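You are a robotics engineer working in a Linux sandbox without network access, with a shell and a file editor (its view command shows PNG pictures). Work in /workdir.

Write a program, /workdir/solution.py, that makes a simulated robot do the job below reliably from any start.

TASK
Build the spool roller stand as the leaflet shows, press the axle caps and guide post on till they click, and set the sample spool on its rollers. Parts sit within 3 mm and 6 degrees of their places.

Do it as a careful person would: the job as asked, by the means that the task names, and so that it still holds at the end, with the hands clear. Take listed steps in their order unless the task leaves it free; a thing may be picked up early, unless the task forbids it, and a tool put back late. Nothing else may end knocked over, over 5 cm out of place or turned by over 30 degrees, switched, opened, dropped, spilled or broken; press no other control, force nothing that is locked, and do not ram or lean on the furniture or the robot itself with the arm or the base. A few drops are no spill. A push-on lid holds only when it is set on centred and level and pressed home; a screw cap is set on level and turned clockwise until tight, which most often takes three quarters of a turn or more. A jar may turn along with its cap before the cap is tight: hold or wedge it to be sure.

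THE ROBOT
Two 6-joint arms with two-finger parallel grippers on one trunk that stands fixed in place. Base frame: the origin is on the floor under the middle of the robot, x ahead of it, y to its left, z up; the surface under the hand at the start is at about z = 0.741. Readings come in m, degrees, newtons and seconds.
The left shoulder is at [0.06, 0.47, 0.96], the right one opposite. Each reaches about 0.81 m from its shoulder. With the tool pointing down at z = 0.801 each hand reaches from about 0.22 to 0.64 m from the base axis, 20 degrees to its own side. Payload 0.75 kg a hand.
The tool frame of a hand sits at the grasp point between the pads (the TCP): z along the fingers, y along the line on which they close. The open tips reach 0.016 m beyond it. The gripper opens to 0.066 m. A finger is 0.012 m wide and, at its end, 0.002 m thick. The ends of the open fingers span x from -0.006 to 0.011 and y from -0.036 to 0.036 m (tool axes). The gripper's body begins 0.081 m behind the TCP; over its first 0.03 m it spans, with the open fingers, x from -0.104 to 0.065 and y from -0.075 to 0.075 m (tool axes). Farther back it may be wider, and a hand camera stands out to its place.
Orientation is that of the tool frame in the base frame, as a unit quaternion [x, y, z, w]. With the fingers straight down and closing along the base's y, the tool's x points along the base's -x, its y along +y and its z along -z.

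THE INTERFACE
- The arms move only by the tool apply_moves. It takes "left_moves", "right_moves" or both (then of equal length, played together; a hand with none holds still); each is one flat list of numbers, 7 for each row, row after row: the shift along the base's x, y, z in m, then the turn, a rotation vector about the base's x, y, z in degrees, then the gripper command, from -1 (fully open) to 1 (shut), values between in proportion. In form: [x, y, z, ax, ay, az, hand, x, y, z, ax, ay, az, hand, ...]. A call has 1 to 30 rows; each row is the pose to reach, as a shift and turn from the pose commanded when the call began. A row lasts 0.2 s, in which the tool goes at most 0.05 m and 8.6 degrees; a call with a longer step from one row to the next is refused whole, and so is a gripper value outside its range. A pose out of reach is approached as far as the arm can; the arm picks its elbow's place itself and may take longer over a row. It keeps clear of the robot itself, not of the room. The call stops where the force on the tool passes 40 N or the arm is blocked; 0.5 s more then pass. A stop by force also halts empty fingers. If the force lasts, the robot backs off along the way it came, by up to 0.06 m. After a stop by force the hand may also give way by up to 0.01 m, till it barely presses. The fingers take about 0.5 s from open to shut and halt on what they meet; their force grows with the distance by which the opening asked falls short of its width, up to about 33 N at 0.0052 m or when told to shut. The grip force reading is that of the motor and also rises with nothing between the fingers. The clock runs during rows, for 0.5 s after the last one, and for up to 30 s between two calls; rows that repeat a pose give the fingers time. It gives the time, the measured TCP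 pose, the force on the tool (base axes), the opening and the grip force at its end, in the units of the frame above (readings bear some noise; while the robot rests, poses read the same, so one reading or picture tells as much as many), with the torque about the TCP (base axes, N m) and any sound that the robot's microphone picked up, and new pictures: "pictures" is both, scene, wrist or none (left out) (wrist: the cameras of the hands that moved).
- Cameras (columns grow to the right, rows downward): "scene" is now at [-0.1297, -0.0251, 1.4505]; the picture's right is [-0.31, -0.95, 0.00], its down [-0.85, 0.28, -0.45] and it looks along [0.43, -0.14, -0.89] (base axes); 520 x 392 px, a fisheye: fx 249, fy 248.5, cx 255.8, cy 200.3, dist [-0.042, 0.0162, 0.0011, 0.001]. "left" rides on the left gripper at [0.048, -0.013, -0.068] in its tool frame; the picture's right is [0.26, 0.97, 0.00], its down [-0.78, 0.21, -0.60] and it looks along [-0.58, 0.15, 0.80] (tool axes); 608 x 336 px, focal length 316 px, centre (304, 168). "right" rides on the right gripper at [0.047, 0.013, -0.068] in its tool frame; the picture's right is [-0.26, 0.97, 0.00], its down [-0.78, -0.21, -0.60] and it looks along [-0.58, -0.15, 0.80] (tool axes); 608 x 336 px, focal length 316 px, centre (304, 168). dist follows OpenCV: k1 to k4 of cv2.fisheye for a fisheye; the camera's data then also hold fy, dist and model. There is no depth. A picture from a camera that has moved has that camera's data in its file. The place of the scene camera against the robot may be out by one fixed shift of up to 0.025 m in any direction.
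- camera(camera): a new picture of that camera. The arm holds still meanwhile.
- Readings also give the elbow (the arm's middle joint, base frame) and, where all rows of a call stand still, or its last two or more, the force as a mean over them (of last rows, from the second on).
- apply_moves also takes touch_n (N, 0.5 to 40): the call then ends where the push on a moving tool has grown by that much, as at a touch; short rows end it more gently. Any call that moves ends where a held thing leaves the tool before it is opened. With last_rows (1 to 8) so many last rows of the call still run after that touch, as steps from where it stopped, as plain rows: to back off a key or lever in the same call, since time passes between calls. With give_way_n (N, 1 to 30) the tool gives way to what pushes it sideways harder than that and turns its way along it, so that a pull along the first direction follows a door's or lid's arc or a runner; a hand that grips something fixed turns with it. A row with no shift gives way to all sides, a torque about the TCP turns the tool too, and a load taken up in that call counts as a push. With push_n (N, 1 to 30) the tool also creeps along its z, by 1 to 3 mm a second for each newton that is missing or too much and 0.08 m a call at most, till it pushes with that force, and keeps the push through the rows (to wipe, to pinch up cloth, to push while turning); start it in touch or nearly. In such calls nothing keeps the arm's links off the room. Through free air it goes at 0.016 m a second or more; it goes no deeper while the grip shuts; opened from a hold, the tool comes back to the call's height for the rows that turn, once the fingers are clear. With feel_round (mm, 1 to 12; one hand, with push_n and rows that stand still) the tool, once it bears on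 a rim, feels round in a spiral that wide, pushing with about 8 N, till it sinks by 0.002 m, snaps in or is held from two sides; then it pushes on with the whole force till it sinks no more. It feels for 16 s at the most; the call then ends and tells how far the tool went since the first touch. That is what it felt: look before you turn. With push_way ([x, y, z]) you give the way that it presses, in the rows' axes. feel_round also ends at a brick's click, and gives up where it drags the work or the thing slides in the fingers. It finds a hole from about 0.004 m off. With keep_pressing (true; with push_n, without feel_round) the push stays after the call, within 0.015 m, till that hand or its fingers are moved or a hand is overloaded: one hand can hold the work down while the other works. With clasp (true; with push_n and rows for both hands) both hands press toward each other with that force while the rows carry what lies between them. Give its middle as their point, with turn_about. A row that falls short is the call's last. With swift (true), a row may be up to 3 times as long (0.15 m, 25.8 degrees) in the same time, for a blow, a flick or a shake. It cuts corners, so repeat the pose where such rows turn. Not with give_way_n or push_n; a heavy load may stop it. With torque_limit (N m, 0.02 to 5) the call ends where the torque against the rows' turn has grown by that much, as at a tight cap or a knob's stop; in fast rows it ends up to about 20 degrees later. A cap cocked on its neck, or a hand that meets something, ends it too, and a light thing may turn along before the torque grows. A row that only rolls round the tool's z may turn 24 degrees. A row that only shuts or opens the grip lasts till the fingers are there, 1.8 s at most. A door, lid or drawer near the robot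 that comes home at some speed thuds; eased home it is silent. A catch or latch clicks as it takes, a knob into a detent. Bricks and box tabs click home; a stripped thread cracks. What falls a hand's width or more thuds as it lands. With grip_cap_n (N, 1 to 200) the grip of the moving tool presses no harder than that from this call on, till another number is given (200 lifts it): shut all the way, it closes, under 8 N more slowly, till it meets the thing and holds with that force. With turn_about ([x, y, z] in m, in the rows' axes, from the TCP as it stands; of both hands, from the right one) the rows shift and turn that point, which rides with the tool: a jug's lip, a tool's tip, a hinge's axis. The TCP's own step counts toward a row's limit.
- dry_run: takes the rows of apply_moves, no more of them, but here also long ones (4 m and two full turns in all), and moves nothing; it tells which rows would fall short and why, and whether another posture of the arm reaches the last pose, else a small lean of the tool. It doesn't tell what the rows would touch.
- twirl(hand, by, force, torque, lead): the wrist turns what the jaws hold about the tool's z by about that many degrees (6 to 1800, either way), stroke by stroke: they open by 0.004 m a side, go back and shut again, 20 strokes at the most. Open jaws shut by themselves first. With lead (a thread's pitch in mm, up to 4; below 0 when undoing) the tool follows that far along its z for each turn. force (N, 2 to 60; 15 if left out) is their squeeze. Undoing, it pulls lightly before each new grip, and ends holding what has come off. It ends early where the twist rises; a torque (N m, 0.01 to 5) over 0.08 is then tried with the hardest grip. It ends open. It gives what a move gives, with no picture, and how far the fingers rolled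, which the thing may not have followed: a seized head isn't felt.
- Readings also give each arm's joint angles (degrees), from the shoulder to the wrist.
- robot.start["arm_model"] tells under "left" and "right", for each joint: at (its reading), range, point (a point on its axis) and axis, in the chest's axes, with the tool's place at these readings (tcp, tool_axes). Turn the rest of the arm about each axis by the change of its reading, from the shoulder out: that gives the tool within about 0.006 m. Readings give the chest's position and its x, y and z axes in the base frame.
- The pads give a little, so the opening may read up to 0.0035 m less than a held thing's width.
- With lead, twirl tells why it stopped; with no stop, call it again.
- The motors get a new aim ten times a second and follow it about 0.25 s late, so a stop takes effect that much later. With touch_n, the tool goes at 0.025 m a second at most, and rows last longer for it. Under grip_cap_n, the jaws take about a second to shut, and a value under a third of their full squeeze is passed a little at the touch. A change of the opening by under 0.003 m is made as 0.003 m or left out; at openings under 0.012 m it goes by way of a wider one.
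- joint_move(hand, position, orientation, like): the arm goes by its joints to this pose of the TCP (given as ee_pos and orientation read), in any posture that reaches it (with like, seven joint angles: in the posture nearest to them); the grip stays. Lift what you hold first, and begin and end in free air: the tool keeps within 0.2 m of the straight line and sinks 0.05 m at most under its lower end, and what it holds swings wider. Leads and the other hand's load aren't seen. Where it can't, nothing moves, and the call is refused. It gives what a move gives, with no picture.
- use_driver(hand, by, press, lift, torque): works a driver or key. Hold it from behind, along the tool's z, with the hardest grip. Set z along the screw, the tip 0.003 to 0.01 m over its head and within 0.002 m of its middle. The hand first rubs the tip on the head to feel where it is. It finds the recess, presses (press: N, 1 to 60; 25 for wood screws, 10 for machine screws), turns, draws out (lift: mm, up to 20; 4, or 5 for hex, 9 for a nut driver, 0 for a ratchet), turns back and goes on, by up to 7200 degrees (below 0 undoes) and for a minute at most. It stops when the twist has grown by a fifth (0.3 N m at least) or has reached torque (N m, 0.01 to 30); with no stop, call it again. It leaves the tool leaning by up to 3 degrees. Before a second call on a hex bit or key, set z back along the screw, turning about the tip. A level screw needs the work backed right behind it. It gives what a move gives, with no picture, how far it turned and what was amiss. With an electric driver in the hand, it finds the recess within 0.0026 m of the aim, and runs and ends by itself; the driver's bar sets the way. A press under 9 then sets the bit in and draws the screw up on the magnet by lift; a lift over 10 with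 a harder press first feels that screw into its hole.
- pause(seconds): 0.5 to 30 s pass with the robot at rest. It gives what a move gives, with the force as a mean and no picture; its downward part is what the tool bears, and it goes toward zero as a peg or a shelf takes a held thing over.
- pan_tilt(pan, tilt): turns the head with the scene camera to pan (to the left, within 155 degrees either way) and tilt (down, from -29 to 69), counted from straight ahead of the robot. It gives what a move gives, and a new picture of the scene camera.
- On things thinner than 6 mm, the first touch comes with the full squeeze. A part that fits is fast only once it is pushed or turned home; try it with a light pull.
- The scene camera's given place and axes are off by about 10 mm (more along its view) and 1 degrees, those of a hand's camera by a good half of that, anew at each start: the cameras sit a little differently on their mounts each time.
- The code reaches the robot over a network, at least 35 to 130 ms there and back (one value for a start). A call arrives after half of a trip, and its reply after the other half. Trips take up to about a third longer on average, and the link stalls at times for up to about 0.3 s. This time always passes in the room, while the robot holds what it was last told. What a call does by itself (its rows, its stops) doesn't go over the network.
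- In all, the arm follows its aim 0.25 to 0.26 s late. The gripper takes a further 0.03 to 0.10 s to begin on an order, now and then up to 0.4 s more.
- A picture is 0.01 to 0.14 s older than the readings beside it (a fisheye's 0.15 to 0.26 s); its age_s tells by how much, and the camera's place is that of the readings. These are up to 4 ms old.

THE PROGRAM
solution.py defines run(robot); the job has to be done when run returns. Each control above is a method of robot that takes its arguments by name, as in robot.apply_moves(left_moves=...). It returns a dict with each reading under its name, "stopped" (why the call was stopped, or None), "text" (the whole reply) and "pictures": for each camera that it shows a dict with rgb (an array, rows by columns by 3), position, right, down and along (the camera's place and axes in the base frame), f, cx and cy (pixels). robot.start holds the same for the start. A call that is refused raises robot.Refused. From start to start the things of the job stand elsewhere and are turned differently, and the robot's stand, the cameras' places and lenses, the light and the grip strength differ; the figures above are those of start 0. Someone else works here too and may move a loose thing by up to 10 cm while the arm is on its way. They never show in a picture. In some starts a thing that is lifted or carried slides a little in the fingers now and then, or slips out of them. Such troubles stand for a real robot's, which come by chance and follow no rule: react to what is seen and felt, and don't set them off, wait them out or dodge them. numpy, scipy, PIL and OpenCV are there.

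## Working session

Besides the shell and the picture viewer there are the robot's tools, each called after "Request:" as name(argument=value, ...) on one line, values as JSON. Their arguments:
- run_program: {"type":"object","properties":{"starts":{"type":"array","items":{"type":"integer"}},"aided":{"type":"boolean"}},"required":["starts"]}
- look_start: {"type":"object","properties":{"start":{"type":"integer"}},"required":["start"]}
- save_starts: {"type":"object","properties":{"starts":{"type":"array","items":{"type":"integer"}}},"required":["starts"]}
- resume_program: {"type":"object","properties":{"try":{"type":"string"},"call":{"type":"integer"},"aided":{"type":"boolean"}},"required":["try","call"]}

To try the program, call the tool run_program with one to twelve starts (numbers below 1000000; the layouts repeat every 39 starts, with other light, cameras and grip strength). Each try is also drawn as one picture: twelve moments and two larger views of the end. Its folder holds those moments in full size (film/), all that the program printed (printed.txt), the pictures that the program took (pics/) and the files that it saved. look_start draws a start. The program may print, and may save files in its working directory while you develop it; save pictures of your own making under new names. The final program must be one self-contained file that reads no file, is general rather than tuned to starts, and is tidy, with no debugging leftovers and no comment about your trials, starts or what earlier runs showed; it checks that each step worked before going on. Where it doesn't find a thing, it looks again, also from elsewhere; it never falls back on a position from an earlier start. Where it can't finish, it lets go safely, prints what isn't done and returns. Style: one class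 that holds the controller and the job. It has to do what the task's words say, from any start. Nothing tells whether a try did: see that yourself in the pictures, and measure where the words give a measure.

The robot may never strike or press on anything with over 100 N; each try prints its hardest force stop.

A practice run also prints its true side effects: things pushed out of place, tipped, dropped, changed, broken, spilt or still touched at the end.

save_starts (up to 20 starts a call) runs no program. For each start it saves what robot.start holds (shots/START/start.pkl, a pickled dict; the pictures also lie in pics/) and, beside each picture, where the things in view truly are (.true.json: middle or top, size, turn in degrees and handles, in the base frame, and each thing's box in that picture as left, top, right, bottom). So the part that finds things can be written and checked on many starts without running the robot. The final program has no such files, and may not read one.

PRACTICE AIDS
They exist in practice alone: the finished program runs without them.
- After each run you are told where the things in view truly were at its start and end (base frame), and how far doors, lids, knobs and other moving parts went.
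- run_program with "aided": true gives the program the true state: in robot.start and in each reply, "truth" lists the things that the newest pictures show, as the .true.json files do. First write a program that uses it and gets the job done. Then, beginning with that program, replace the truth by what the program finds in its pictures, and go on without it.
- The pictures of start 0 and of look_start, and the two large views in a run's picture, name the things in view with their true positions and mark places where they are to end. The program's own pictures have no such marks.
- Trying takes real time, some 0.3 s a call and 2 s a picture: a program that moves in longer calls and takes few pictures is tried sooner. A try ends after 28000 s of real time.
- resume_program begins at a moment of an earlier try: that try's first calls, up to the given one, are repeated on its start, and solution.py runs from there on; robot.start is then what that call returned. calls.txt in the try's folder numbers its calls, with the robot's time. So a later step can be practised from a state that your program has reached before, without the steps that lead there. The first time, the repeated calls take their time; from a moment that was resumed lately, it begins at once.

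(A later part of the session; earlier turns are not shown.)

```bash
cd /workdir && cat src/72_look.py; cat tools/x3.py tools/x5.py tools/hook.py tools/resume.py
```

```text
    # ------------------------------------------------------------ what lies where

    def add(self, kind, T=np.eye(4), on=None):
        """Notes a thing, along with what a rack of its kind holds. It counts as lost until it is seen."""
        thing = Record(number=len(self.things), kind=kind, pose=T, on=on, lost=on is None)
        self.things.append(thing)
        for rider, offset in kind.holds:
            self.add(rider, T @ offset, thing)
        return thing

    def family(self, thing):
        return [thing] + [rider for rider in self.things if rider.on is thing]

    def shift(self, thing, T):
        change = nudge(twist(T)) @ inv(thing.pose)
        for member in self.family(thing):
            member.pose = change @ member.pose

    def group(self, thing):
        """The shapes of a thing and of what lies on it, with their poses in its frame."""
        return [(member.kind.shape, inv(thing.pose) @ member.pose) for member in self.family(thing)]

    def bodies(self, *but):
        """Shape and pose of every thing whose place is known, but for these and what lies on them."""
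        return [(thing.kind.shape, thing.pose) for thing in self.things
                if not (thing.on or thing).lost and thing not in but and not (thing.on and thing.on in but)]

    def hand(self, arm):
        return hand_bodies(arm.pose, round(arm.width / MM))

    # ------------------------------------------------------------ looking

    def look(self, arm):
        picture = self.robot.camera(camera=arm.side)['pictures'][arm.side]
        view = make_view(picture['rgb'], arm.pose @ arm.mount, picture['f'], (picture['cx'] - 0.5, picture['cy'] - 0.5))
        view.fingers, view.q, view.hand = finger_shape(round(arm.width / MM, 1)), arm.q, self.hand(self.other(arm))
        view.hidden = grown(render(view, [(view.fingers, arm.pose)]), 3)
        return view

    def match(self, thing, views, guess, prior, reaches=(16, 12, 8, 5, 3, 2)):
        """Fits a thing and what lies on it to views, with everything else in the way."""
        return fit([(view, self.group(thing), self.bodies(thing) + view.hand) for view in views], guess, prior, reaches)

    def viewpoints(self, arm, point, distance):
        """Tool poses whose camera sees a point between the fingertips from about so far, and their costs."""
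        eye = frame(arm.mount[:3, 3], FINGERTIPS - arm.mount[:3, 3], Y)
        tools, costs = [], []
        for tilt, scale in product((8, 22, 36, 50, 60), (1, 1.25, 1.6, 2.1, 2.8)):
            eyes = turns(Z, 12)[:, None] @ at(turn=Y * (180 - tilt)) @ pose(-Z * distance * scale) @ turns(Z, 12)
            tools.append(pose(point) @ eyes.reshape(-1, 4, 4) @ inv(eye))
            costs.append(0.5 * strain(arm.side, tools[-1]) + ((tilt - 25) / 40) ** 2 + 2 * (scale - 1))
        return np.vstack(tools), np.concatenate(costs)

    def go_first(self, arm, point, tools, costs, obstacles=()):
        """Travels to the cheapest viewpoint with room around it and a free line of sight; tells whether it did."""
        solid = self.bodies() + self.fence + self.hand(self.other(arm)) + list(obstacles)
        screens = [(shape, inv(T)) for shape, T in solid if not touches(shape, apply(inv(T), [point]), 10 * MM)]
        for T in tools[np.argsort(costs)[:min(400, np.isfinite(costs).sum())]]:
            eye = apply(T, arm.mount[:3, 3])
            if (all(cast(shape, apply(U, eye), apply(U, [point])) > 1 for shape, U in screens)
                    and is_clear(arm.side, T, OPEN, solid, self.table, 25 * MM) and self.route(arm, T)):
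                self.travel(arm, T)
                self.set_fingers(arm, OPEN)
                return True
        return False

    def view_of(self, point, distance, along=np.zeros(3), obstacles=()):
        """A view of a point by whichever free hand gets the better one, if possible along this line."""
        options = []
        for arm in [arm for arm in self.arms.values() if not arm.load]:
            tools, costs = self.viewpoints(arm, point, distance)
            costs += 0.1 * norm(inverse(arm.side, tools) - arm.q, axis=1)
            costs -= 6 * abs(unit((tools @ arm.mount)[:, :3, 3] - point) @ unit(along))
            options.append((arm, tools, costs))
        for arm, tools, costs in sorted(options, key=lambda option: option[2].min()):
            if not self.other(arm).load:
                self.park(self.other(arm))
            if self.go_first(arm, point, tools, costs, obstacles):
                return self.look(arm)
        raise RuntimeError('no camera gets a view of the place')

    def overviews(self):
        """Views from high up: the middle of the table first, then its sides, then all from other angles."""
        for toward, y in product((Z, Z + 0.5 * Y, Z - 0.5 * Y), (0.14, -0.14, 0.42, -0.42)):
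            yield self.view_of(np.array([0.42 - 0.1 * abs(y), y, self.table]), 0.42, toward)

    def sightings(self, thing, view, prior=ON_TABLE, rests=1):
        """The fits of a thing to the patches of its colour in a view, the most convincing first."""
        guesses = detect(view, thing.kind, self.group(thing), thing.kind.rests[:rests], self.table,
                         self.bodies(thing) + view.hand)
        guesses = [guess for guess in guesses
                   if not any(touches(shape, apply(inv(T), [guess.pose[:3, 3]]), MM) for shape, T in self.fence)]
        fits = []
        for guess in guesses[:9]:
            found = self.match(thing, [view], guess.pose, prior)
            found.merit = found.support * found.shown ** 0.25 * guess.overlap ** 0.5
            if found.support > 0.5 and found.shown > 12:
                fits.append(found)
        return sorted(fits, key=lambda found: -found.merit)

    def find(self, thing, views, rests=1):
        """Looks for a thing in views, and takes a sighting for true once a second, closer view bears it out."""
        thing.on, thing.lost, tried = None, True, []
        for view in views:
            for sighting in self.sightings(thing, view, rests=rests):
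                point = sighting.pose[:3, 3]
                if any(norm(point - other) < 15 * MM for other in tried):
                    continue
                tried.append(point)
                closer = self.view_of(point, 0.13 + 1.2 * thing.kind.shape.radius)
                for found in self.sightings(thing, closer, rests=rests):
                    if found.support > 0.6 and norm(found.pose[:3, 3] - point) < 15 * MM:
                        self.shift(thing, found.pose)
                        thing.lost = False
                        return
        raise RuntimeError(f'the {thing.kind.name} is nowhere to be seen')

    def refind(self, thing):
        """Looks for a thing that is not where it was: around that place first, then everywhere."""
        thing.on, thing.lost = None, True
        point = np.r_[thing.pose[:2, 3], self.table]
        nearby = (self.view_of(point, 0.3, toward) for toward in (Z, Z - 0.6 * X))
        self.find(thing, (view for views in (nearby, self.overviews()) for view in views), rests=None)

    def calibrate_camera(self, arm):
        """Finds how the camera sits on the hand from its pictures of the fingers."""
        sights = []
        for opening in 20, 44, OPEN:
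            self.set_fingers(arm, opening)
            view = self.look(arm)
            view.camera, view.hidden = arm.mount, np.zeros_like(view.hidden)
            sights.append((view, [(view.fingers, np.eye(4))], []))
        found = fit(sights, np.eye(4), certainty((5, 5, 5, 0.6, 0.6, 0.6)), (50, 40, 30, 20, 12, 8, 4, 2, 2))
        arm.mount = inv(found.pose) @ arm.mount

    def circle_base(self, arm, distance, height, count):
        """Sees the base from postures as unlike as can be, with the fingertips above a height."""
        self.park(self.other(arm))
        point, seen = self.base.pose[:3, 3], []
        tools, costs = self.viewpoints(arm, point, distance)
        costs[(tools[:, 2, 3] < self.table + height) | (tools[:, 2, 2] > -0.65)] = np.inf
        joints, novelty = inverse(arm.side, tools) * [2, 2, 2, 1, 2, 0.5], np.full(len(tools), 2.0)
        for _ in range(count):
            if self.go_first(arm, point, tools, costs - 2 * novelty):
                novelty = np.minimum(novelty, norm(joints - arm.q * [2, 2, 2, 1, 2, 0.5], axis=1))
                for found in self.sightings(self.base, self.look(arm), ANYHOW)[:1]:
                    if found.support > 0.8:
                        seen.append(Record(arm=arm, reading=arm.q - arm.offset, base=inv(arm.pose) @ found.pose,
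                                           information=found.information))
        return seen

    def calibrate_arms(self, distance, height, count):
        """Finds the joints' offsets and the table's height that make all views of the base agree."""
        for _ in range(3):
            seen = [sight for arm in self.arms.values() for sight in self.circle_base(arm, distance, height, count)]
            if len(seen) >= count:
                offsets, sureness, base, misfit = solve_offsets(list(self.arms.values()), seen)
                if misfit < 2.5 * MM:
                    for arm, offset, sure in zip(self.arms.values(), offsets, sureness):
                        arm.offset, arm.sureness = offset, sure
                    for thing in self.things:
                        thing.pose = pose(Z * (base[2, 3] - self.table)) @ thing.pose
                    self.table = base[2, 3]
                    self.shift(self.base, base)
                    self.read(self.reply)
                    return
            self.find_base()
        raise RuntimeError('the views of the base do not agree')

    def find_base(self):
        for view in self.overviews():
            for found in self.sightings(self.base, view, ANYHOW):
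                if found.support > 0.8 and found.shown > 100:
                    self.shift(self.base, found.pose)
                    self.base.lost = False
                    return
        raise RuntimeError('the base is nowhere to be seen')

    def survey(self):
        """Calibrates cameras and arms, and finds the whole kit."""
        for arm in self.arms.values():
            self.anchor(arm)
            self.park(arm)
            self.calibrate_camera(arm)
        self.base = self.add(BASE)
        self.find_base()
        self.calibrate_arms(0.29, 0.19, 6)
        views = tee(self.overviews(), 5)
        axle_rack, bearing_rack = self.add(AXLE_RACK), self.add(BEARING_RACK)
        self.find(axle_rack, views[0])
        self.find(bearing_rack, views[1])
        behind = frame(Z * self.table + self.base.pose[:3, 3] * [1, 1, 0], Z,
                       np.cross(Z, axle_rack.pose[:3, 3] - bearing_rack.pose[:3, 3]))
        depth = max(apply(inv(behind) @ T, shape.corners)[:, 1].max() for shape, T in self.bodies())
        self.fence = [(LEAFLET, behind @ pose(Y * (depth + 5 * MM)))]
        for kind, stream in zip((POST, CAP, CAP), views[2:]):
            self.find(self.add(kind), stream)
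        for cap in self.things[-2:]:
            if cap.pose[:3, 0] @ behind[:3, 0] < 0:
                cap.pose = cap.pose @ at(turn=Z * 180)
        self.outline = np.vstack([apply(T, shape.corners) for shape, T in self.bodies()])
        for step in STEPS:
            self.parts.append(next(thing for thing in self.things if thing.kind is step.kind and thing not in self.parts))



def rel(b, y):
    T = LAST.truth; B = [t for t in T if t['name'] == 'roller stand base'][0]; F = inv(pose([*B['centre'][:2], B['foot_top_z'][0]], Z * B['yaw'] * DEG)); s = f"B{B['centre'][1]*1000:.0f}"
    for t in T:
        p = apply(F, t['centre']) / MM - [0, y, 24]
        if TN.get(t['name']) in (BEARING, AXLE, ROLLER) and abs(p[1]) < 15 and abs(p[0]) < 130 and (TN[t['name']] is AXLE or p[2] > .5 or abs(t['tilt'] - 90) > 1):
            s += f" |{p[0]:.0f} {p[1]:.0f} {p[2]:.0f} t{t['tilt']-90}"
    return s
def nudges(point, toward, closing, width, leans, spare, ways=(1, -1)):
    grips = pinches(point, closing, width, leans, spare=spare, ways=ways)
    for grip in grips:
        grip.tool = grip.tool @ pose(-5 * MM * X * np.sign((grip.tool[:3, 0] @ toward).round(3)))
    return grips
def feed(self, arm, goal, way, limit, helper, down, share, y, rise=2):
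    stay, force, trim = helper.q, 0, np.zeros(3); err = lambda: apply(arm.pose, FINGERTIPS) - apply(goal, FINGERTIPS); out = err() @ way
    while force < limit and out > 0:
        arm.push = -way * force; helper.push = -Z * down + way * force * share; self.drive(helper, stay, False)
        self.drive(arm, inverse(arm.side, pose(way * (out - MM) + trim) @ goal), False)
        e = err(); gain, out = out - e @ way, e @ way; trim -= .4 * (e - way * out); h = self.base.pose[:3, :3].T @ e / MM
        self.look(helper); print(f'F{force:.0f}/{self.reply[arm.side + "_contact_force"] @ way:.0f} o{h[0]:.1f} {h[1]:.1f},{h[2]:.1f}', rel(self, y))
        force += rise if gain < 2 * MM else -1 if gain > 6 * MM else 0
    self.ease_off(arm, helper)
def insert(self, arm, grip, step, seat, backing):
    helper = self.other(arm); y = step.seat[1, 3] / MM
    self.line_up(arm, grip, step, seat); self.back_up(helper, backing); B = self.base.pose; way = B[:3, 0]
    for out in 106, 97, 106, 97, 93, 90: self.glide(arm, self.holding_at(arm, B @ at(out) @ seat), free=out > 95)
    feed(self, arm, self.holding_at(arm, B @ seat), way, 22, helper, 16, .7, y, 2)
    raise RuntimeError('end')
insert0, Builder.insert = Builder.insert, insert


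def rel(b, y):
    T = LAST.truth; B = [t for t in T if t['name'] == 'roller stand base'][0]; F = inv(pose([*B['centre'][:2], B['foot_top_z'][0]], Z * B['yaw'] * DEG)); s = f"B{B['centre'][1]*1000:.0f}"
    for t in T:
        p = apply(F, t['centre']) / MM - [0, y, 24]
        if TN.get(t['name']) in (BEARING, AXLE, ROLLER) and abs(p[1]) < 15 and abs(p[0]) < 130 and (TN[t['name']] is AXLE or p[2] > .5 or abs(t['tilt'] - 90) > 1):
            s += f" |{p[0]:.0f} {p[1]:.0f} {p[2]:.0f} t{t['tilt']-90}"
    return s
def nudges(point, toward, closing, width, leans, spare, ways=(1, -1)):
    grips = pinches(point, closing, width, leans, spare=spare, ways=ways)
    for grip in grips:
        grip.tool = grip.tool @ pose(-5 * MM * X * np.sign((grip.tool[:3, 0] @ toward).round(3)))
    return grips
def feed(self, arm, goal, way, limit, helper, down, share, y, rise=2):
    stay, force, trim = helper.q, 6, np.zeros(3); err = lambda: apply(arm.pose, FINGERTIPS) - apply(goal, FINGERTIPS); out = err() @ way
    while force < limit and out > 0:
        arm.push = -way * force; helper.push = -Z * down + way * force * share; self.drive(helper, stay, False)
        self.drive(arm, inverse(arm.side, pose(way * (out - MM) + trim) @ goal), False)
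        e = err(); gain, out = out - e @ way, e @ way; trim -= .4 * (e - way * out); h = self.base.pose[:3, :3].T @ e / MM
        self.look(helper); print(f'F{force:.0f}/{self.reply[arm.side + "_contact_force"] @ way:.0f} o{h[0]:.1f} {h[1]:.1f},{h[2]:.1f}', (self.base.pose[:3, :3].T @ gap(forward('left', stay), helper.pose)[:3] / MM).round(1), rel(self, y))
        force += rise if gain < 2 * MM else -1 if gain > 6 * MM else 0
    self.ease_off(arm, helper)
def mount(self, n):
    arm, helper = self.arms['right'], self.arms['left']; self.read(self.reply); arm.opening, helper.opening = 0, 0; y = 60
    for h in arm, helper: self.aim_at(h, (h.q - h.offset))
    self.anchor(arm); self.anchor(helper); self.parts[6].pose = self.base.pose @ at(25, 60, 24); self.parts[6].on = self.base
    self.release(arm, Record(opening=28)); helper.push = -Z * 18; self.drive(helper, helper.q, False)
    B = self.base.pose; way = B[:3, 0]
    g = nudges((-43, y, 22), X, Y, 0, [-30], 19, [-1])[0]; T = B @ g.tool
    p = nudges((84, y, 25), -X, Y, 0, [30], 0)[1]; P = B @ p.tool; print(p.tool[0, :3], g.tool[0, :3])
    self.set_fingers(arm, 0); self.travel(arm, pose(Z * .03) @ P); self.glide(arm, P, within=MM)
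    self.glide(arm, B @ at(-4) @ p.tool, stride=3 * MM, free=False)
    feed(self, arm, B @ at(-31, 0, .5) @ p.tool, way, 40, helper, 18, .7, y, 3)
    self.release(arm, p); self.release(helper, Record(opening=44)); self.look(helper); print(rel(self, y))
    raise RuntimeError('end')
Builder.mount = mount


# ======== DEV HOOK
import pickle, time, traceback, sys
np.set_printoptions(precision=2, suppress=True, linewidth=200)
U6 = np.repeat([MM, DEG], 3)
TN = {'roller stand base': BASE, 'bearing rack': BEARING_RACK, 'axle rack': AXLE_RACK, 'filament guide post': POST, 'black axle cap': CAP,
      'blue bearing': BEARING, 'flanged roller': ROLLER, 'steel axle': AXLE, 'small sample spool': SPOOL}
EV = []; CALLS = []; FITS = []; DRV = []; LAST = Record(truth=None, t=0)
def ev(*a): EV.append(f'{len(CALLS):4d} {LAST.t:6.1f} ' + ' '.join(str(x) for x in a))
class Tap:
    def __init__(s, r): s.r = r; s.start = LAST.start; s.Refused = r.Refused
    def __getattr__(s, n):
        def f(**k):
            try: r = getattr(s.r, n)(**k)
            except s.Refused as e: CALLS.append((n, None, str(e))); ev('REFUSED', e); raise
            CALLS.append((n, None, r)); LAST.t = r.get('time', LAST.t)
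            if n == 'camera': tr = r.get('truth'); LAST.truth = tr['things'] if isinstance(tr, dict) else tr
            for l in r['text'].split('\n'):
                if any(w in l.lower() for w in ('sound', 'click', 'thud', 'reach', 'stop', 'heard', 'clear')): ev('TEXT', l[:200])
            return r
        return f
def terr(kind, T):
    c = [t for t in LAST.truth or [] if TN.get(t['name']) is kind]
    if not c: return ''
    t = min(c, key=lambda t: norm(np.array(t['centre']) - T[:3, 3])); p = np.array(t['centre'])
    if kind in (BASE, BEARING_RACK, AXLE_RACK): p[2] = t['foot_top_z'][0]
    return f"err{((T[:3,3]-p)*1000).round(1)} yaw {np.arctan2(T[1,0],T[0,0])/DEG:.0f}/{t['yaw']} tilt {t['tilt']}"
STATES = {}
KINDS = {k.name: k for k in TN.values()}
def snap(b):
    import io
    class P(pickle.Pickler):
        def persistent_id(s, o): return 'L' if o is LEAFLET else o.name if isinstance(o, Record) and hasattr(o, 'grips') else None
    f = io.BytesIO(); P(f).dump({k: v for k, v in vars(b).items() if k not in ('robot', 'reply', 'heard')}); return f.getvalue()
def unsnap(b, data):
    import io
    class P(pickle.Unpickler):
        def persistent_load(s, n): return LEAFLET if n == 'L' else KINDS[n]
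    fresh = b.arms; vars(b).update(P(io.BytesIO(data)).load())
    for h in HANDS: vars(b.arms[h]).update({k: v for k, v in vars(fresh[h]).items() if k not in vars(b.arms[h])})
def instrument():
    m0, d0, l0 = Builder.match, Builder.drive, Builder.look
    def look(s, arm):
        v = l0(s, arm); v.call = len(CALLS) - 1; v.side = arm.side; v.tool = arm.pose; v.width = arm.width; return v
    def match(s, thing, views, guess, *a, **k):
        f = m0(s, thing, views, guess, *a, **k); who = sys._getframe(1).f_code.co_name
        FITS.append(dict(n=thing.number, views=[(v.call, v.side, v.camera, v.tool, v.width) for v in views], guess=guess, pose=f.pose, a=a, k=k, table=s.table, hands={h: (x.pose, x.width) for h, x in s.arms.items()},
                         things=[(t.kind.name, t.pose, t.on.number if t.on else None, t.lost) for t in s.things]))
        ev('fit' if who != 'sightings' else 'sfit', len(FITS) - 1, who, thing.kind.name, f'{f.support:.2f}/{f.shown:.0f}', 'd', (gap(guess, f.pose) / U6).round(1), terr(thing.kind, f.pose)); return f
    def drive(s, a, q, free=True):
        q0 = a.q; d0(s, a, q, free); h = a.side
        DRV.append((len(CALLS), h, free, q0, q, a.q, np.c_[a.bias, a.drag], a.push.copy(), a.aim + a.offset, sys._getframe(2).f_code.co_name, s.reply[h + '_contact_force'], a.width))
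    Builder.match, Builder.drive, Builder.look = match, drive, look
    def wrap(n):
        f0 = getattr(Builder, n)
        def f(s, *a, **k):
            if n == 'mount': STATES.setdefault(a[0], (len(CALLS), snap(s)))
            ev('>', n, *[x.kind.name if hasattr(x, 'kind') else x.side if hasattr(x, 'side') else x for x in a if isinstance(x, (Record, int, float)) and not hasattr(x, 'tool')]); r = f0(s, *a, **k)
            if n == 'close_on': ev('width', round(a[0].width*1000,1), 'grasp err', (twist(inv(a[1].pose @ a[2].tool) @ a[0].pose) / U6).round(1))
            if n == 'calibrate_arms': ev('cal', s.table, *[x.offset / DEG for x in s.arms.values()], terr(BASE, s.base.pose))
            return r
        setattr(Builder, n, f)
    for n in WRAP:
        if hasattr(Builder, n): wrap(n)
WRAP = 'find refind calibrate_arms pick close_on release mount move_to_spot press line_up verify recover stage_base'.split()
def dump():
    open('ev.txt', 'w').write('\n'.join(EV) + '\n')
    pickle.dump(dict(calls=CALLS, fits=FITS, drv=DRV, states=STATES, start=LAST.start), open('log.pkl', 'wb'))
_print = print
def print(*a):
    ev('PRINT', *a)
    if str(a[0]) not in ('short', 'seat', 'dbg'): _print(*a)
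_run = run
def run(robot):
    instrument(); LAST.start = robot.start; t0 = time.time()
    if 'RESUME' in globals():
        Builder.prepare = lambda b: unsnap(b, RESUME)
        LAST.start = dict(robot.pause(seconds=0.5), pictures={h: robot.camera(camera=h)['pictures'][h] for h in HANDS})
    try: _run(Tap(robot))
    except Exception as e: print('EXC', repr(e), [f'{x.name}:{x.lineno}' for x in traceback.extract_tb(e.__traceback__) if x.name != 'f'][2:])
    finally: print(len(CALLS), 'calls', sum(c[0] == 'camera' for c in CALLS), 'pics', LAST.t, 's; real', round(time.time() - t0)); dump()
# resume.py RUN step [extra.py]: builds a solution.py that carries on from that step
import sys,glob,pickle,os
d=sorted(glob.glob(f'/workdir/runs/{sys.argv[1]}*'))[-1]; n,data=pickle.load(open(d+'/log.pkl','rb'))['states'][int(sys.argv[2])]
open('/tmp/res.py','w').write(f'\n\nRESUME = {data!r}\n'+(open(sys.argv[3]).read() if len(sys.argv)>3 else '')); os.system('/workdir/build.sh /tmp/res.py'); print(os.path.basename(d),'call',n)
```

View /workdir/start0/pics/000_scene.png

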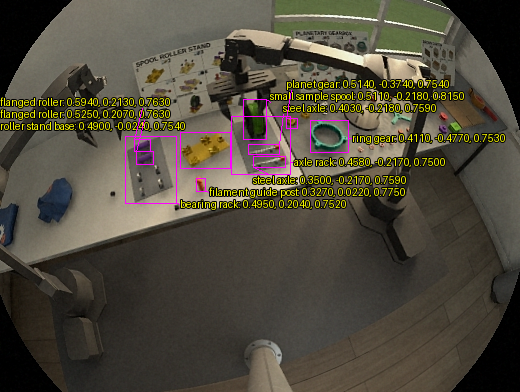

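```bash
cd /workdir && for d in runs/03[0-9]* runs/04[0-2]*; do echo "== $d $(wc -l < $d/printed.txt)"; done | tr '\n' ' '; echo; for r in 033 034 035 036; do for d in runs/$r*; do echo "== $d"; head -14 $d/printed.txt | cut -c1-130; done; done
```

```text
== runs/030_start12 18 == runs/031_start12 5 == runs/032_start12 79 == runs/033_start12 2 == runs/034_start12 19 == runs/035_start12 25 == runs/036_start12 11 == runs/037_start12 17 == runs/038_start12 25 == runs/039_start12 19 == runs/040_start12 3 == runs/041_start12 3 == runs/042_start12 11 
== runs/033_start12
EXC ValueError('min() iterable argument is empty') ['build:1377', 'mount:1311', 'insert:1408']
28 calls 3 pics 722.9 s; real 30
== runs/034_start12
0.8 40 -1
pin [ 0.42 -0.27  0.18]
F0  o92.8 h0.1,0.3 n0.0,0.3 B41 |95 0 1 t1
F0  o90.0 h0.6,0.1 n0.9,0.2 B41 |92 1 0 t1
F0 w88.8 o87.6 h2.1,-1.2 n2.9,-1.3 B41 |90 1 0 t0
F1 w87.7 o86.9 h-1.4,2.9 n-1.5,3.0 B41 |90 -3 2 t2
F2 w86.8 o85.7 h0.3,-0.6 n1.2,-0.5 B41 |89 -2 0 t0
F3 w85.8 o84.5 h-2.1,1.5 n-1.8,2.2 B41 |88 -3 1 t2
F4 w84.2 o82.3 h0.2,-0.7 n0.7,-0.6 B41 |87 -2 0 t0
F3 w82.3 o80.2 h1.8,-1.6 n2.9,-1.9 B41 |85 -0 0 t-1
F5 w80.0 o78.5 h-2.5,3.0 n-1.8,4.3 B42 |85 -2 2 t2
F4 w78.4 o76.5 h1.5,-1.4 n2.5,-1.3 B42 |83 -0 0 t-1
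F6 w76.4 o74.4 h-2.8,3.2 n-3.1,3.5 B42 |82 -2 2 t2
F5 w74.1 o71.9 h0.4,-1.5 n1.8,-1.2 B42 |80 -2 0 t-1
== runs/035_start12
>93 0.3 F0: o93.9 h0.3,0.2 n0.7,0.4 B41 |96 1 0 t1
>90 0.3 F0: o90.6 h0.2,0.6 n0.4,0.7 B41 |93 1 0 t1
>92 1.5 F0: o91.2 h-0.3,2.4 n-0.3,2.4 B41 |93 1 2 t1
>88 1.5 F0: o89.0 h0.0,1.6 n0.7,2.2 B41 |36 1 1 t4 |91 1 1 t0
>87 1.5 F1: o88.9 h0.8,1.6 n1.5,1.3 B41 |35 1 1 t5 |91 1 2 t0
>87 0.7 F1: o88.7 h1.1,0.0 n2.2,0.3 B41 |35 1 1 t4 |91 1 1 t-1
>87 0 F1: o88.6 h0.9,-0.3 n1.6,-0.3 B41 |35 0 0 t5 |91 1 0 t0
>87 -0.7 F1: o88.5 h1.4,-0.5 n2.1,-0.3 B41 |35 1 1 t5 |90 1 0 t-1
>86 -1.5 F1: o88.6 h1.6,-0.9 n2.4,-0.5 B41 |35 1 1 t6 |90 1 0 t-1
>90 1.5 F0: o88.6 h-0.0,1.5 n-0.2,1.9 B41 |35 -2 4 t5 |90 0 3 t-1
>86 1.5 F0: o88.2 h1.6,1.1 n2.4,0.6 B41 |35 1 2 t6 |90 2 1 t-1
>86 1.5 F2: o88.1 h1.3,0.9 n2.4,1.3 B41 |35 1 2 t7 |90 2 2 t-1
>86 0.7 F2: o88.1 h1.3,0.9 n2.2,1.1 B41 |35 1 2 t7 |90 2 2 t-1
>86 0 F2: o87.9 h1.6,0.7 n2.4,1.1 B41 |35 1 2 t7 |90 2 1 t-1
== runs/036_start12
>93 0.5 p0 F0: o93.7 h-0.1,0.6 n-0.2,0.3 B41 |96 0 1 t1
>90 1 p0 F0: o91.0 h0.1,1.3 n0.1,1.0 B41 |93 0 1 t1
>88 1.5 p0 F0: o88.9 h0.6,1.6 n0.6,1.2 B41 |35 1 0 t4 |91 0 2 t1
>88 0 p1.5 F0: o88.9 h1.4,1.4 n2.3,-1.0 B41 |35 1 0 t4 |91 1 2 t1
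>88 0 p3 F0: o89.1 h2.6,2.1 n2.9,-2.2 B41 |36 1 0 t4 |91 1 2 t1
>88 0 p5 F0: o89.1 h3.1,3.4 n4.4,-4.3 B41 |36 1 0 t4 |91 2 3 t2
>88 0 p7 F0: o88.8 h4.8,4.7 n5.8,-6.2 B41 |36 1 0 t4 |91 2 3 t3
>88 0 p10 F0: o89.6 h5.7,5.7 n7.5,-10.4 B41 |92 3 4 t4
>86 0 p10 F1: o89.0 h6.2,5.0 n8.2,-11.6 B41 |91 3 3 t3
EXC RuntimeError('end') ['build:1377', 'mount:1311', 'insert:1412']
78 calls 14 pics 766.1 s; real 85
```

```bash
cd /workdir && for r in 037 038 039 046; do for d in runs/$r*; do echo "== $d"; head -22 $d/printed.txt | grep -v EXC | cut -c1-130; done; done; ls runs/038_start12 | head -20
```

```text
== runs/037_start12
(0, 0, 0) [0. 0. 0.] B41 |35 0 0 t0 |85 -0 -1 t-1
(3, 0, 0) [ 1.1 -1.3  1.3] B41 |36 -2 2 t0 |86 -2 1 t-1
(0, 0, 0) [ 1.2 -0.3  0.3] B41 |36 0 0 t0 |86 1 -1 t-1
(-3, 0, 0) [-0.2  0.5  0.2] B42 |36 0 0 t0 |86 -0 -1 t-1
(-6, 0, 0) [-2.3  1.7 -0.2] B43 |36 -0 0 t-1 |86 -2 -1 t-1
(-3, 0, 0) [-2.4  0.5  0.8] B43 |36 -2 2 t-1 |86 -3 0 t-2
(0, 0, 0) [-1.  -0.2  2.1] B43 |37 -3 4 t-1 |87 -4 2 t-2
(2, 0, 0) [-0.5 -0.7  1.6] B42 |36 -3 3 t-1 |86 -2 1 t-2
(2, 0, 2) [ 0.6 -1.   3.2] B42 |37 -3 4 t-1 |87 -3 3 t-2
(0, 0, 2) [ 0.6 -0.9  1.9] B42 |37 -1 3 t-1 |87 -2 2 t-2
(-3, 0, 2) [-0.3  0.4  1. ] B42 |36 0 1 t0 |86 -0 0 t-1
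(0, 0, 2) [-0.7 -0.9  2.8] B42 |36 -2 4 t-1 |86 -1 3 t-2
(0, 0, 6) [-0.5 -0.8  7. ] B42 |36 -2 8 t-1 |86 -2 7 t-2
(0, 0, 12) [ 1.2 -0.1 12. ] B42 |38 -1 12 t0 |88 -1 11 t-1
(0, 0, 16) [-1.   0.8 18.1] B42 |35 0 19 t-1 |85 -0 18 t-2
38 calls 15 pics 812.2 s; real 34
== runs/038_start12
F0/-3 o89.2 h-0.5,-0.9 n-0.6,-0.7 B41 |93 -3 0 t0
F0/5 o89.7 h-0.3,-0.4 n-0.0,-0.7 B41 |93 -2 0 t1
F2/0 o89.1 h-0.9,-0.7 n-0.6,-0.8 B41 |92 -3 0 t0
F5/10 o88.9 h-0.6,-0.8 n-0.6,-0.7 B41 |92 -3 0 t0
F8/11 o87.1 h-0.1,0.4 n-0.6,0.5 B41 |36 -1 1 t6 |90 -3 1 t0
F8/14 o86.9 h0.5,-0.3 n0.3,-0.5 B41 |36 -1 1 t6 |90 -2 1 t0
F10/6 o87.0 h0.2,-0.5 n0.7,-0.4 B41 |36 -1 0 t6 |90 -3 0 t0
F12/12 o86.8 h-1.0,-1.3 n-0.1,-0.5 B41 |35 0 0 t6 |89 -1 0 t-1
F15/17 o85.8 h-1.4,-0.9 n-1.2,-0.2 B41 |35 0 0 t6 |88 -1 0 t0
F15/20 o85.0 h-1.2,-0.5 n-1.1,0.1 B41 |35 0 1 t6 |87 -1 1 t0
F18/22 o82.7 h-0.9,-0.1 n-1.2,0.3 B41 |35 0 1 t6 |85 -1 1 t0
F18/22 o77.0 h-2.5,1.3 n-3.1,2.0 B41 |35 0 1 t6 |79 -2 1 t1
F18/21 o69.8 h-2.5,1.2 n-3.6,2.1 B41 |35 0 1 t6 |72 -2 1 t1
F18/23 o61.7 h-1.7,1.0 n-3.2,2.2 B41 |35 0 1 t6 |65 -1 1 t1
F18/22 o53.3 h-1.8,1.4 n-3.3,2.5 B41 |35 0 1 t6 |56 -1 1 t1
F18/22 o45.3 h-0.4,0.5 n-2.0,1.7 B41 |35 0 1 t6 |49 0 1 t1
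F18/22 o37.2 h-0.3,0.6 n-1.9,1.7 B41 |35 0 1 t6 |41 0 1 t1
F18/23 o28.8 h-0.1,0.6 n-1.6,1.6 B41 |35 0 1 t6 |32 0 1 t1
F18/23 o20.9 h0.0,0.3 n-1.2,2.0 B41 |35 0 1 t6 |25 0 1 t0
F18/24 o14.2 h0.8,-0.2 n-0.3,0.7 B41 |-37 0 1 t-6 |35 0 1 t6 |19 0 1 t0
F18/24 o7.0 h-0.0,0.5 n-1.4,1.4 B41 |-37 -4 5 t-6 |35 -1 2 t5 |-1 -3 3 t3 |18 -2 2 t-3
F18/26 o3.6 h0.5,-1.3 n0.3,-0.6 B41 |-37 -4 9 t-3 |35 -1 1 t2 |0 -3 5 t6 |18 -2 3 t-6
== runs/039_start12
F0/-4 o25.3 0.4,1.2 B41 |93 1 1 t0
F2/5 o23.4 -0.8,0.7 B41 |91 0 0 t0
F3/9 o23.3 -0.0,-0.4 B41 |91 1 0 t0
F4/7 o22.6 0.5,-0.1 B41 |90 1 0 t0
F6/12 o22.0 0.2,-0.6 B41 |90 -1 0 t0
F8/9 o21.7 -0.0,-0.4 B41 |90 -1 0 t0
F9/10 o21.7 -0.3,-0.6 B41 |90 -2 0 t0
F10/10 o21.2 -0.4,-0.6 B41 |89 -2 0 t0
F12/17 o20.4 -0.4,0.1 B41 |89 -2 0 t0
F14/19 o19.1 -0.3,-0.4 B41 |88 -2 0 t0
F15/21 o18.4 0.1,0.1 B42 |88 -2 0 t0
F16/22 o14.3 -1.3,1.4 B42 |83 -1 1 t1
F16/21 o9.2 -0.9,1.8 B42 |79 -1 1 t1
F16/22 o4.1 -0.9,0.9 B43 |75 -1 0 t1
F16/21 o0.8 0.2,0.7 B43 |71 -0 0 t1
F16/22 o-9.1 -3.9,2.0 B48 |69 -4 1 t2
0.7255822089653258 0.7924336303657857
113 calls 19 pics 784.2 s; real 123
== runs/046_start12
[ 0.87  0.   -0.5 ] [0.87 0.   0.5 ]
F6/7 o29.2 -0.2,-0.5 [ 0.  -0.1 -0. ] B41 |35 1 0 t6 |25 1 0 t0
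F9/14 o29.2 -0.7,-1.1 [ 0.  -0.1 -0. ] B41 |35 1 0 t6 |25 1 0 t0
F12/15 o29.0 -0.7,-0.4 [-0.1 -0.1 -0.1] B41 |35 1 0 t6 |24 0 0 t1
F15/15 o28.7 1.0,0.5 [-0.2 -0.1 -0.1] B41 |35 1 0 t6 |24 0 0 t1
F18/14 o23.1 -3.3,1.3 [-0.1 -0.1 -0.1] B41 |35 1 0 t6 |19 1 0 t0
F18/27 o22.8 -1.0,-2.7 [-0.4 -0.1 -0.1] B41 |35 1 1 t6 |18 1 0 t1
F21/18 o21.8 -0.3,-1.7 [-0.4 -0.  -0.3] B41 |-37 0 0 t-6 |35 1 0 t6 |18 1 0 t0
47 calls 7 pics 835.9 s; real 78
calls.txt
ev.txt
film
film.png
log.pkl
pics
printed.txt
solution.py
```

```bash
cd /workdir && python - <<'E'
import pickle,glob
seen=set()
for d in sorted(glob.glob('runs/*')):
    s=d.split('start')[-1]
    try: L=pickle.load(open(d+'/log.pkl','rb'))
    except Exception as e: continue
    try: c=[x[2] for x in L['calls'] if isinstance(x[2],dict) and 'left_grip_force' in x[2]]
    except Exception: continue
    m=[max([r[h+'_grip_force'] for r in c]+[0]) for h in('left','right')]
    if s not in seen and max(m)>15: seen.add(s); print(d,m)
E
grep -h "TEXT\|REFUSED" runs/046*/ev.txt | cut -c1-220 | tail -5
cat > tools/xr.py <<'E'

def rel(b, y):
    T = LAST.truth; B = [t for t in T if t['name'] == 'roller stand base']
    if not B: return 'no base'
    B = B[0]; F = inv(pose([*B['centre'][:2], B['foot_top_z'][0]], Z * B['yaw'] * DEG)); s = f"B{B['centre'][0]*1000:.0f},{B['centre'][1]*1000:.0f}"
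    for t in T:
        p = apply(F, t['centre']) / MM - [0, y, 24]
        if TN.get(t['name']) in (BEARING, AXLE, ROLLER, CAP) and abs(p[1]) < 15 and abs(p[0]) < 130 and (TN[t['name']] in (AXLE, CAP) or p[2] > 1.5 or abs(t['tilt'] - 90) > 1):
            s += f" |{p[0]:.0f} {p[1]:.0f} {p[2]:.0f} t{t['tilt']-90}"
    return s
E
cat > tools/x6b.py <<'E'
AXLE.grips = pinches((49, 0, 0), X, 14, range(-30, 30, 10), -4.4, spare=7)
def press(self, arm, goal, way, limit, helper, y):
    stay, hold, down = helper.q, apply(helper.pose, FINGERTIPS), helper.push
    force, stride, trim, k = 0, MM, np.zeros(3), 0
    def error(): return apply(arm.pose, FINGERTIPS) - apply(goal, FINGERTIPS) - (apply(helper.pose, FINGERTIPS) - hold) * [1, 1, 0]
    while force < limit and error() @ way > 0:
        soft, before = softness(arm.side, arm.q, way), error()
        arm.push = -way * force; helper.push = down + way * max(force * .5, force - 6); self.drive(helper, stay, False)
        T = goal.copy(); T[:3, 3] += apply(arm.pose, FINGERTIPS) - apply(goal, FINGERTIPS) - before + way * (before @ way - stride) + trim
        self.drive(arm, inverse(arm.side, T), False)
        e = error(); gain = (before - e) @ way; trim = np.clip(trim - .3 * (e - way * (e @ way)), -2 * MM, 2 * MM); h = self.base.pose[:3, :3].T @ e / MM
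        k += 1
        if k % 3 == 0: self.look(helper); print(f'F{force:.0f}/{self.reply[arm.side + "_contact_force"] @ way:.0f} o{h[0]:.1f} {h[1]:.1f},{h[2]:.1f} w{arm.width/MM:.1f}', rel(self, y))
        force = max(0, force + (stride - gain + 1.5 * MM * (gain < 2.5 * MM)) / soft + (gain < MM) * .3); stride = np.clip(gain, .5 * MM, 4 * MM)
    self.ease_off(arm, helper)
def insert(self, arm, grip, step, seat, backing):
    helper = self.other(arm); y = step.seat[1, 3] / MM
    self.line_up(arm, grip, step, seat); self.back_up(helper, backing); B = self.base.pose; way = B[:3, 0]
    helper.push = -Z * 18
    for out in 102, 97, 94: self.glide(arm, self.holding_at(arm, B @ at(out) @ seat), free=out > 95, within=.7 * MM if out == 97 else 1, focus=apply(B @ at(out) @ seat, step.nose))
    print(arm.side, (seat @ grip.tool)[:3, 2], backing.grip.tool[:3, 1:3].T.ravel(), [(round(way @ jacobian(h.side, h.q, apply(h.pose, FINGERTIPS))[:3, 0], 2)) for h in (arm, helper)])
    press(self, arm, self.holding_at(arm, B @ seat), way, 34, helper, y)
    raise RuntimeError('end')
Builder.insert = insert
E
cat tools/xr.py tools/x6b.py > tools/x6.py; python tools/resume.py 025_start0 6 tools/x6.py
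```

```text
runs/022_start12 [33.9, 33.4]
runs/025_start0 [33.7, 33.6]
  43  832.5 REFUSED it found no way there; nothing moved
  45  833.8 REFUSED it found no way there; nothing moved
  46  835.1 TEXT stops so far: 1
  46  835.1 TEXT stopped in row 3 (right hand): the arm was blocked; the commanded pose is now the measured one
  47  835.9 TEXT stops so far: 1
025_start0 call 352
```

Request:
resume_program(try="025_start0", call=352, aided=true)

```text
start 0: the program ran to its end; ended at 650 s after 3 calls; force stops 0; side effects: none; picture: runs/048_start0/film.png
truly, at the start (base frame, m): roller stand base middle [0.49, -0.024, 0.754], turned 17.0 degrees; blue bearing middle [0.387, 0.23, 0.761], turned -175.0 degrees; blue bearing middle [0.394, 0.158, 0.761], turned -175.0 degrees; blue bearing middle [0.452, 0.236, 0.761], turned -175.0 degrees; blue bearing middle [0.458, 0.164, 0.761], turned -175.0 degrees; flanged roller middle [0.525, 0.207, 0.763], turned -175.0 degrees; flanged roller middle [0.594, 0.213, 0.763], turned -175.0 degrees; steel axle middle [0.35, -0.217, 0.759], turned -3.0 degrees; steel axle middle [0.403, -0.218, 0.759], turned -3.0 degrees; small sample spool middle [0.511, -0.218, 0.815], turned -2.0 degrees; black axle cap middle [0.423, 0.355, 0.75], turned 75.0 degrees; filament guide post middle [0.327, 0.022, 0.775], turned -114.0 degrees; axle rack middle [0.458, -0.217, 0.75], turned -92.0 degrees; bearing rack middle [0.495, 0.204, 0.752], turned -85.0 degrees; planet gear middle [0.514, -0.374, 0.754], turned -84.0 degrees; ring gear middle [0.411, -0.477, 0.753], turned -91.0 degrees
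truly, at the end (base frame, m): roller stand base middle [0.409, 0.019, 0.754], turned -151.0 degrees; blue bearing middle [0.469, -0.015, 0.765], turned -61.0 degrees; blue bearing middle [0.407, -0.05, 0.765], turned -61.0 degrees; blue bearing middle [0.43, 0.054, 0.765], turned -62.0 degrees; blue bearing middle [0.368, 0.019, 0.765], turned -60.0 degrees; flanged roller middle [0.438, -0.033, 0.764], turned -61.0 degrees; flanged roller middle [0.4, 0.037, 0.764], turned -61.0 degrees; steel axle middle [0.35, -0.217, 0.759], turned -3.0 degrees; steel axle middle [0.403, -0.218, 0.759], turned -3.0 degrees; small sample spool middle [0.511, -0.218, 0.815], turned -2.0 degrees; black axle cap middle [0.287, 0.117, 0.75], turned 85.0 degrees; filament guide post middle [0.327, 0.022, 0.775], turned -114.0 degrees; bearing rack middle [0.492, 0.205, 0.752], turned -85.0 degrees; axle rack middle [0.458, -0.217, 0.75], turned -92.0 degrees; planet gear middle [0.514, -0.374, 0.754], turned -84.0 degrees; roller stand leaflet middle [0.784, -0.032, 0.874], turned -91.0 degrees
EXC RuntimeError('the axle cannot be gripped') ['build:1377', 'mount:1309', 'pick:1172']
0 calls 0 pics 0 s; real 1
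```

```bash
cd /workdir && cat > tools/st.py <<'E'
# exec after solution.py: state(RUN, step) gives a Builder without a robot
import glob, pickle
def state(run, step):
    d = sorted(glob.glob(f'/workdir/runs/{run}*'))[-1]; L = pickle.load(open(d + '/log.pkl', 'rb'))
    b = Builder(Record(start=L['start'])); unsnap(b, L['states'][step][1]); return b
E
cat > /tmp/q1.py <<'E'
exec(open('solution.py').read()); exec(open('tools/st.py').read())
for r in '025_start0','025_start12':
    b=state(r,6); st=b.step_station(6,b.base.pose); k=st.backing
    print(k.side,k.grip.tool[:3,:].T.round(3).tolist())
    for s in b.pick_station(b.parts[6]), st, b.seat_station(STEPS[6],6,b.base.pose,.104):
        p=choose_grip(s); print(p and (p.side,p.cost,(p.poses[0]@p.grip.tool)[:3,2]))
E
python /tmp/q1.py
```

```text
left [[0.978, 0.0, 0.208], [0.0, -1.0, 0.0], [0.208, 0.0, -0.978], [-0.043, -0.02, 0.028]]
('right', np.float64(0.09842945629627242), array([ 0.18, -0.  , -0.98]))
None
None
left [[-0.809, 0.0, -0.588], [0.0, 1.0, 0.0], [0.588, 0.0, -0.809], [-0.042, 0.06, 0.028]]
('right', np.float64(0.0634154264296806), array([ 0.17, -0.01, -0.98]))
None
None
```

```bash
cd /workdir && echo "STEPS[6].seat = at(7, 60, 23.8); STEPS[6].depth = .090" >> tools/x6b.py && sed -i 's/for out in 102, 97, 94:/for out in 96, 91, 88:/; s/free=out > 95/free=out > 89/; s/out == 97/out == 91/; s/press(self, arm, self.holding_at(arm, B @ seat)/press(self, arm, self.holding_at(arm, B @ at(-6) @ seat)/' tools/x6b.py && cat tools/xr.py tools/x6b.py > tools/x6.py; python tools/resume.py 025_start0 6 tools/x6.py; python /tmp/q1.py
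```

```text
025_start0 call 352
left [[0.978, 0.0, 0.208], [0.0, -1.0, 0.0], [0.208, 0.0, -0.978], [-0.043, -0.02, 0.028]]
('right', np.float64(0.09842945629627242), array([ 0.18, -0.  , -0.98]))
('right', np.float64(0.21474993116878036), array([-0.14,  0.22, -0.97]))
('right', np.float64(0.07032062029023461), array([-0.01, -0.01, -1.  ]))
left [[-0.809, 0.0, -0.588], [0.0, 1.0, 0.0], [0.588, 0.0, -0.809], [-0.042, 0.06, 0.028]]
('right', np.float64(0.0634154264296806), array([ 0.17, -0.01, -0.98]))
('right', np.float64(0.7098933854287177), array([ 0.6 ,  0.01, -0.8 ]))
('right', np.float64(0.7098933854287177), array([ 0.6 ,  0.01, -0.8 ]))
```

```bash
cd /workdir && python tools/resume.py 025_start12 6 tools/x6.py
```

```text
025_start12 call 338
```

Request:
resume_program(try="025_start12", call=338, aided=true)

```text
start 12: the program ran to its end; ended at 826 s after 177 calls; force stops 0; side effects: rs base is still touched; rs axle is still touched; picture: runs/049_start12/film.png
truly, at the start (base frame, m): roller stand base middle [0.444, -0.046, 0.757], turned -107.0 degrees; blue bearing middle [0.413, 0.212, 0.764], turned -160.0 degrees; blue bearing middle [0.438, 0.145, 0.764], turned -160.0 degrees; blue bearing middle [0.474, 0.235, 0.764], turned -160.0 degrees; blue bearing middle [0.499, 0.167, 0.764], turned -160.0 degrees; flanged roller middle [0.552, 0.225, 0.766], turned -160.0 degrees; flanged roller middle [0.618, 0.249, 0.766], turned -160.0 degrees; steel axle middle [0.392, -0.245, 0.762], turned -6.0 degrees; steel axle middle [0.445, -0.249, 0.762], turned -6.0 degrees; small sample spool middle [0.553, -0.254, 0.818], turned -4.0 degrees; filament guide post middle [0.284, -0.068, 0.778], turned -107.0 degrees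; bearing rack middle [0.524, 0.215, 0.755], turned -70.0 degrees; axle rack middle [0.5, -0.25, 0.754], turned -94.0 degrees; planet gear middle [0.507, -0.426, 0.757], turned -86.0 degrees
truly, at the end (base frame, m): roller stand base middle [0.438, 0.043, 0.757], turned -89.0 degrees; blue bearing middle [0.498, 0.08, 0.768], turned -19.0 degrees; blue bearing middle [0.499, 0.008, 0.768], turned -7.0 degrees; flanged roller middle [0.499, 0.045, 0.768], turned 0.0 degrees; flanged roller middle [0.418, 0.043, 0.767], turned -179.0 degrees; steel axle middle [0.499, 0.025, 0.768], turned -180.0 degrees; steel axle middle [0.445, -0.249, 0.762], turned -6.0 degrees; small sample spool middle [0.553, -0.254, 0.818], turned -4.0 degrees; filament guide post middle [0.284, -0.068, 0.778], turned -107.0 degrees; bearing rack middle [0.521, 0.214, 0.755], turned -70.0 degrees; axle rack middle [0.5, -0.25, 0.754], turned -94.0 degrees; roller stand leaflet middle [0.786, -0.037, 0.877], turned -97.0 degrees; planet gear middle [0.507, -0.426, 0.757], turned -86.0 degrees
right [-0.    0.61 -0.79] [ 0.    1.    0.    0.59  0.   -0.81] [np.float64(-0.44), np.float64(-0.44)]
F2/-6 o90.6 -0.3,1.6 w12.9 B438,41 |36 0 1 t2 |91 0 1 t0
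F3/0 o89.7 -0.0,-1.0 w12.9 B438,41 |35 0 0 t3 |90 0 -1 t-1
F6/1 o89.4 -0.3,0.4 w12.9 B438,41 |35 0 0 t6 |89 0 0 t0
F8/17 o88.9 0.0,-0.1 w12.9 B438,41 |35 0 0 t6 |89 0 0 t-1
F11/11 o88.7 -0.3,-0.8 w12.9 B438,42 |36 0 0 t6 |89 0 -1 t-1
F13/15 o87.5 -0.6,0.5 w12.9 B438,42 |36 0 0 t6 |88 0 0 t0
F15/25 o85.5 -0.1,0.5 w12.9 B438,42 |35 0 0 t6 |86 0 0 t0
F17/26 o83.6 1.6,1.1 w12.9 B438,42 |35 0 0 t5 |84 1 0 t0
F16/24 o65.7 -1.1,2.2 w12.9 B438,42 |36 -1 0 t6 |67 -1 1 t1
F17/26 o62.6 1.0,0.2 w12.9 B438,42 |36 -1 0 t5 |-1 0 0 t-2 |63 -0 0 t-1
F16/25 o45.5 -1.3,3.6 w12.9 B438,42 |36 -1 0 t6 |47 -1 1 t2
F14/29 o32.6 1.8,1.0 w13.1 B438,42 |35 0 0 t5 |33 0 0 t0
F15/26 o22.3 -0.0,2.4 w12.9 B438,42 |35 0 0 t6 |23 1 0 t1
F16/17 o18.5 0.6,1.7 w12.9 B438,43 |36 0 0 t6 |20 1 0 t0
F19/15 o18.5 0.6,1.6 w12.9 B438,43 |36 0 0 t5 |20 1 0 t0
EXC RuntimeError('stopped in row 3 (right hand): the arm was blocked; the commanded pose is now the measured one') ['build:1377', 'mount:1311', 'insert:1418', 'press:1406', 'drive:1473', 'drive:808', 'hop:800', 'send:792', 'heed_stop:782']
174 calls 20 pics 826.1 s; real 223
```

```bash
cd /workdir && cat > tools/x7b.py <<'E'
def vice(y, s, w, lean, span):
    E1, E2 = np.array([25.15 + span, y + s * 4, 23]), np.array([25.15, y + s * 12.5, 23]); c = unit(E1 - E2)
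    T = frame((E1 + E2) / 2 * MM, apply(pose(turn=c * -s * lean * DEG), -Z), w * c)
    return T @ pose(-FINGERTIPS + 5 * MM * X * np.sign(T[1, 0] * s))
def mount(self, n):
    arm, helper = self.arms['right'], self.arms['left']; self.read(self.reply); arm.opening, helper.opening = 0, 0; y = 60
    for h in arm, helper: self.aim_at(h, (h.q - h.offset))
    self.anchor(arm); self.anchor(helper); self.parts[6].pose = self.base.pose @ at(25, 60, 24); self.parts[6].on = self.base
    self.release(arm, Record(opening=28)); helper.push = -Z * 18; self.drive(helper, helper.q, False); stay = helper.q
    w = min((1, -1), key=lambda w: strain('right', self.base.pose @ vice(y, -1, w, 35, 56)))
    self.set_fingers(arm, 65); self.travel(arm, self.base.pose @ vice(y, -1, w, 35, 56) @ BACK_OFF)
    self.recheck(self.base, self.look(arm)); B = self.base.pose; way = B[:3, 0]; T = B @ vice(y, -1, w, 35, 56); print(w, vice(y, -1, w, 35, 56)[:3, 2])
    self.glide(arm, T @ pose(-Z * .012), within=MM); self.glide(arm, T, stride=5 * MM, within=.7 * MM)
    self.set_fingers(arm, 54); P = 0
    for k in range(16):
        before = arm.width
        self.set_fingers(arm, round(arm.width / MM - 8, 1))
        span = np.sqrt((arm.width / MM + 1) ** 2 - 8.5 ** 2)
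        if before - arm.width < .7 * MM: P += 5
        if P > 15: break
        arm.push = -way * P; helper.push = -Z * 18 + way * P * .5; self.drive(helper, stay, False)
        self.drive(arm, inverse('right', B @ vice(y, -1, w, 35, span - 1.5)), False)
        self.look(helper); print(f'P{P} span {span:.1f} g{self.reply["right_grip_force"]:.0f}', (twist(inv(B @ vice(y, -1, w, 35, span)) @ arm.pose) / U6).round(1), rel(self, y))
    self.look(arm); self.release(arm, Record(opening=round(arm.width / MM + 8))); self.release(helper, Record(opening=44)); self.look(helper); print(rel(self, y)); self.look(arm)
    raise RuntimeError('end')
Builder.mount = mount
E
cat tools/xr.py tools/x7b.py > tools/x7.py; python tools/resume.py 025_start12 6 tools/x7.py; python -c "
exec(open('solution.py').read())
for w in 1,-1:
  T=vice(0,-1,w,35,56); print(T[:3,2], apply(T,np.array([[-1.26,28.3*w,16],[8.73,28.3*w,16],[-1.26,-28.3*w,16],[8.73,-28.3*w,16]])*MM)/MM)"
```

```text
025_start12 call 338
[-0.09  0.57 -0.82] [[ 82.35 -12.07  17.29]
 [ 81.13  -3.98  23.02]
 [ 26.39 -20.56  17.29]
 [ 25.17 -12.47  23.02]]
[-0.09  0.57 -0.82] [[ 81.13  -4.04  22.98]
 [ 82.36 -12.13  17.25]
 [ 25.18 -12.53  22.98]
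 [ 26.4  -20.62  17.25]]
```

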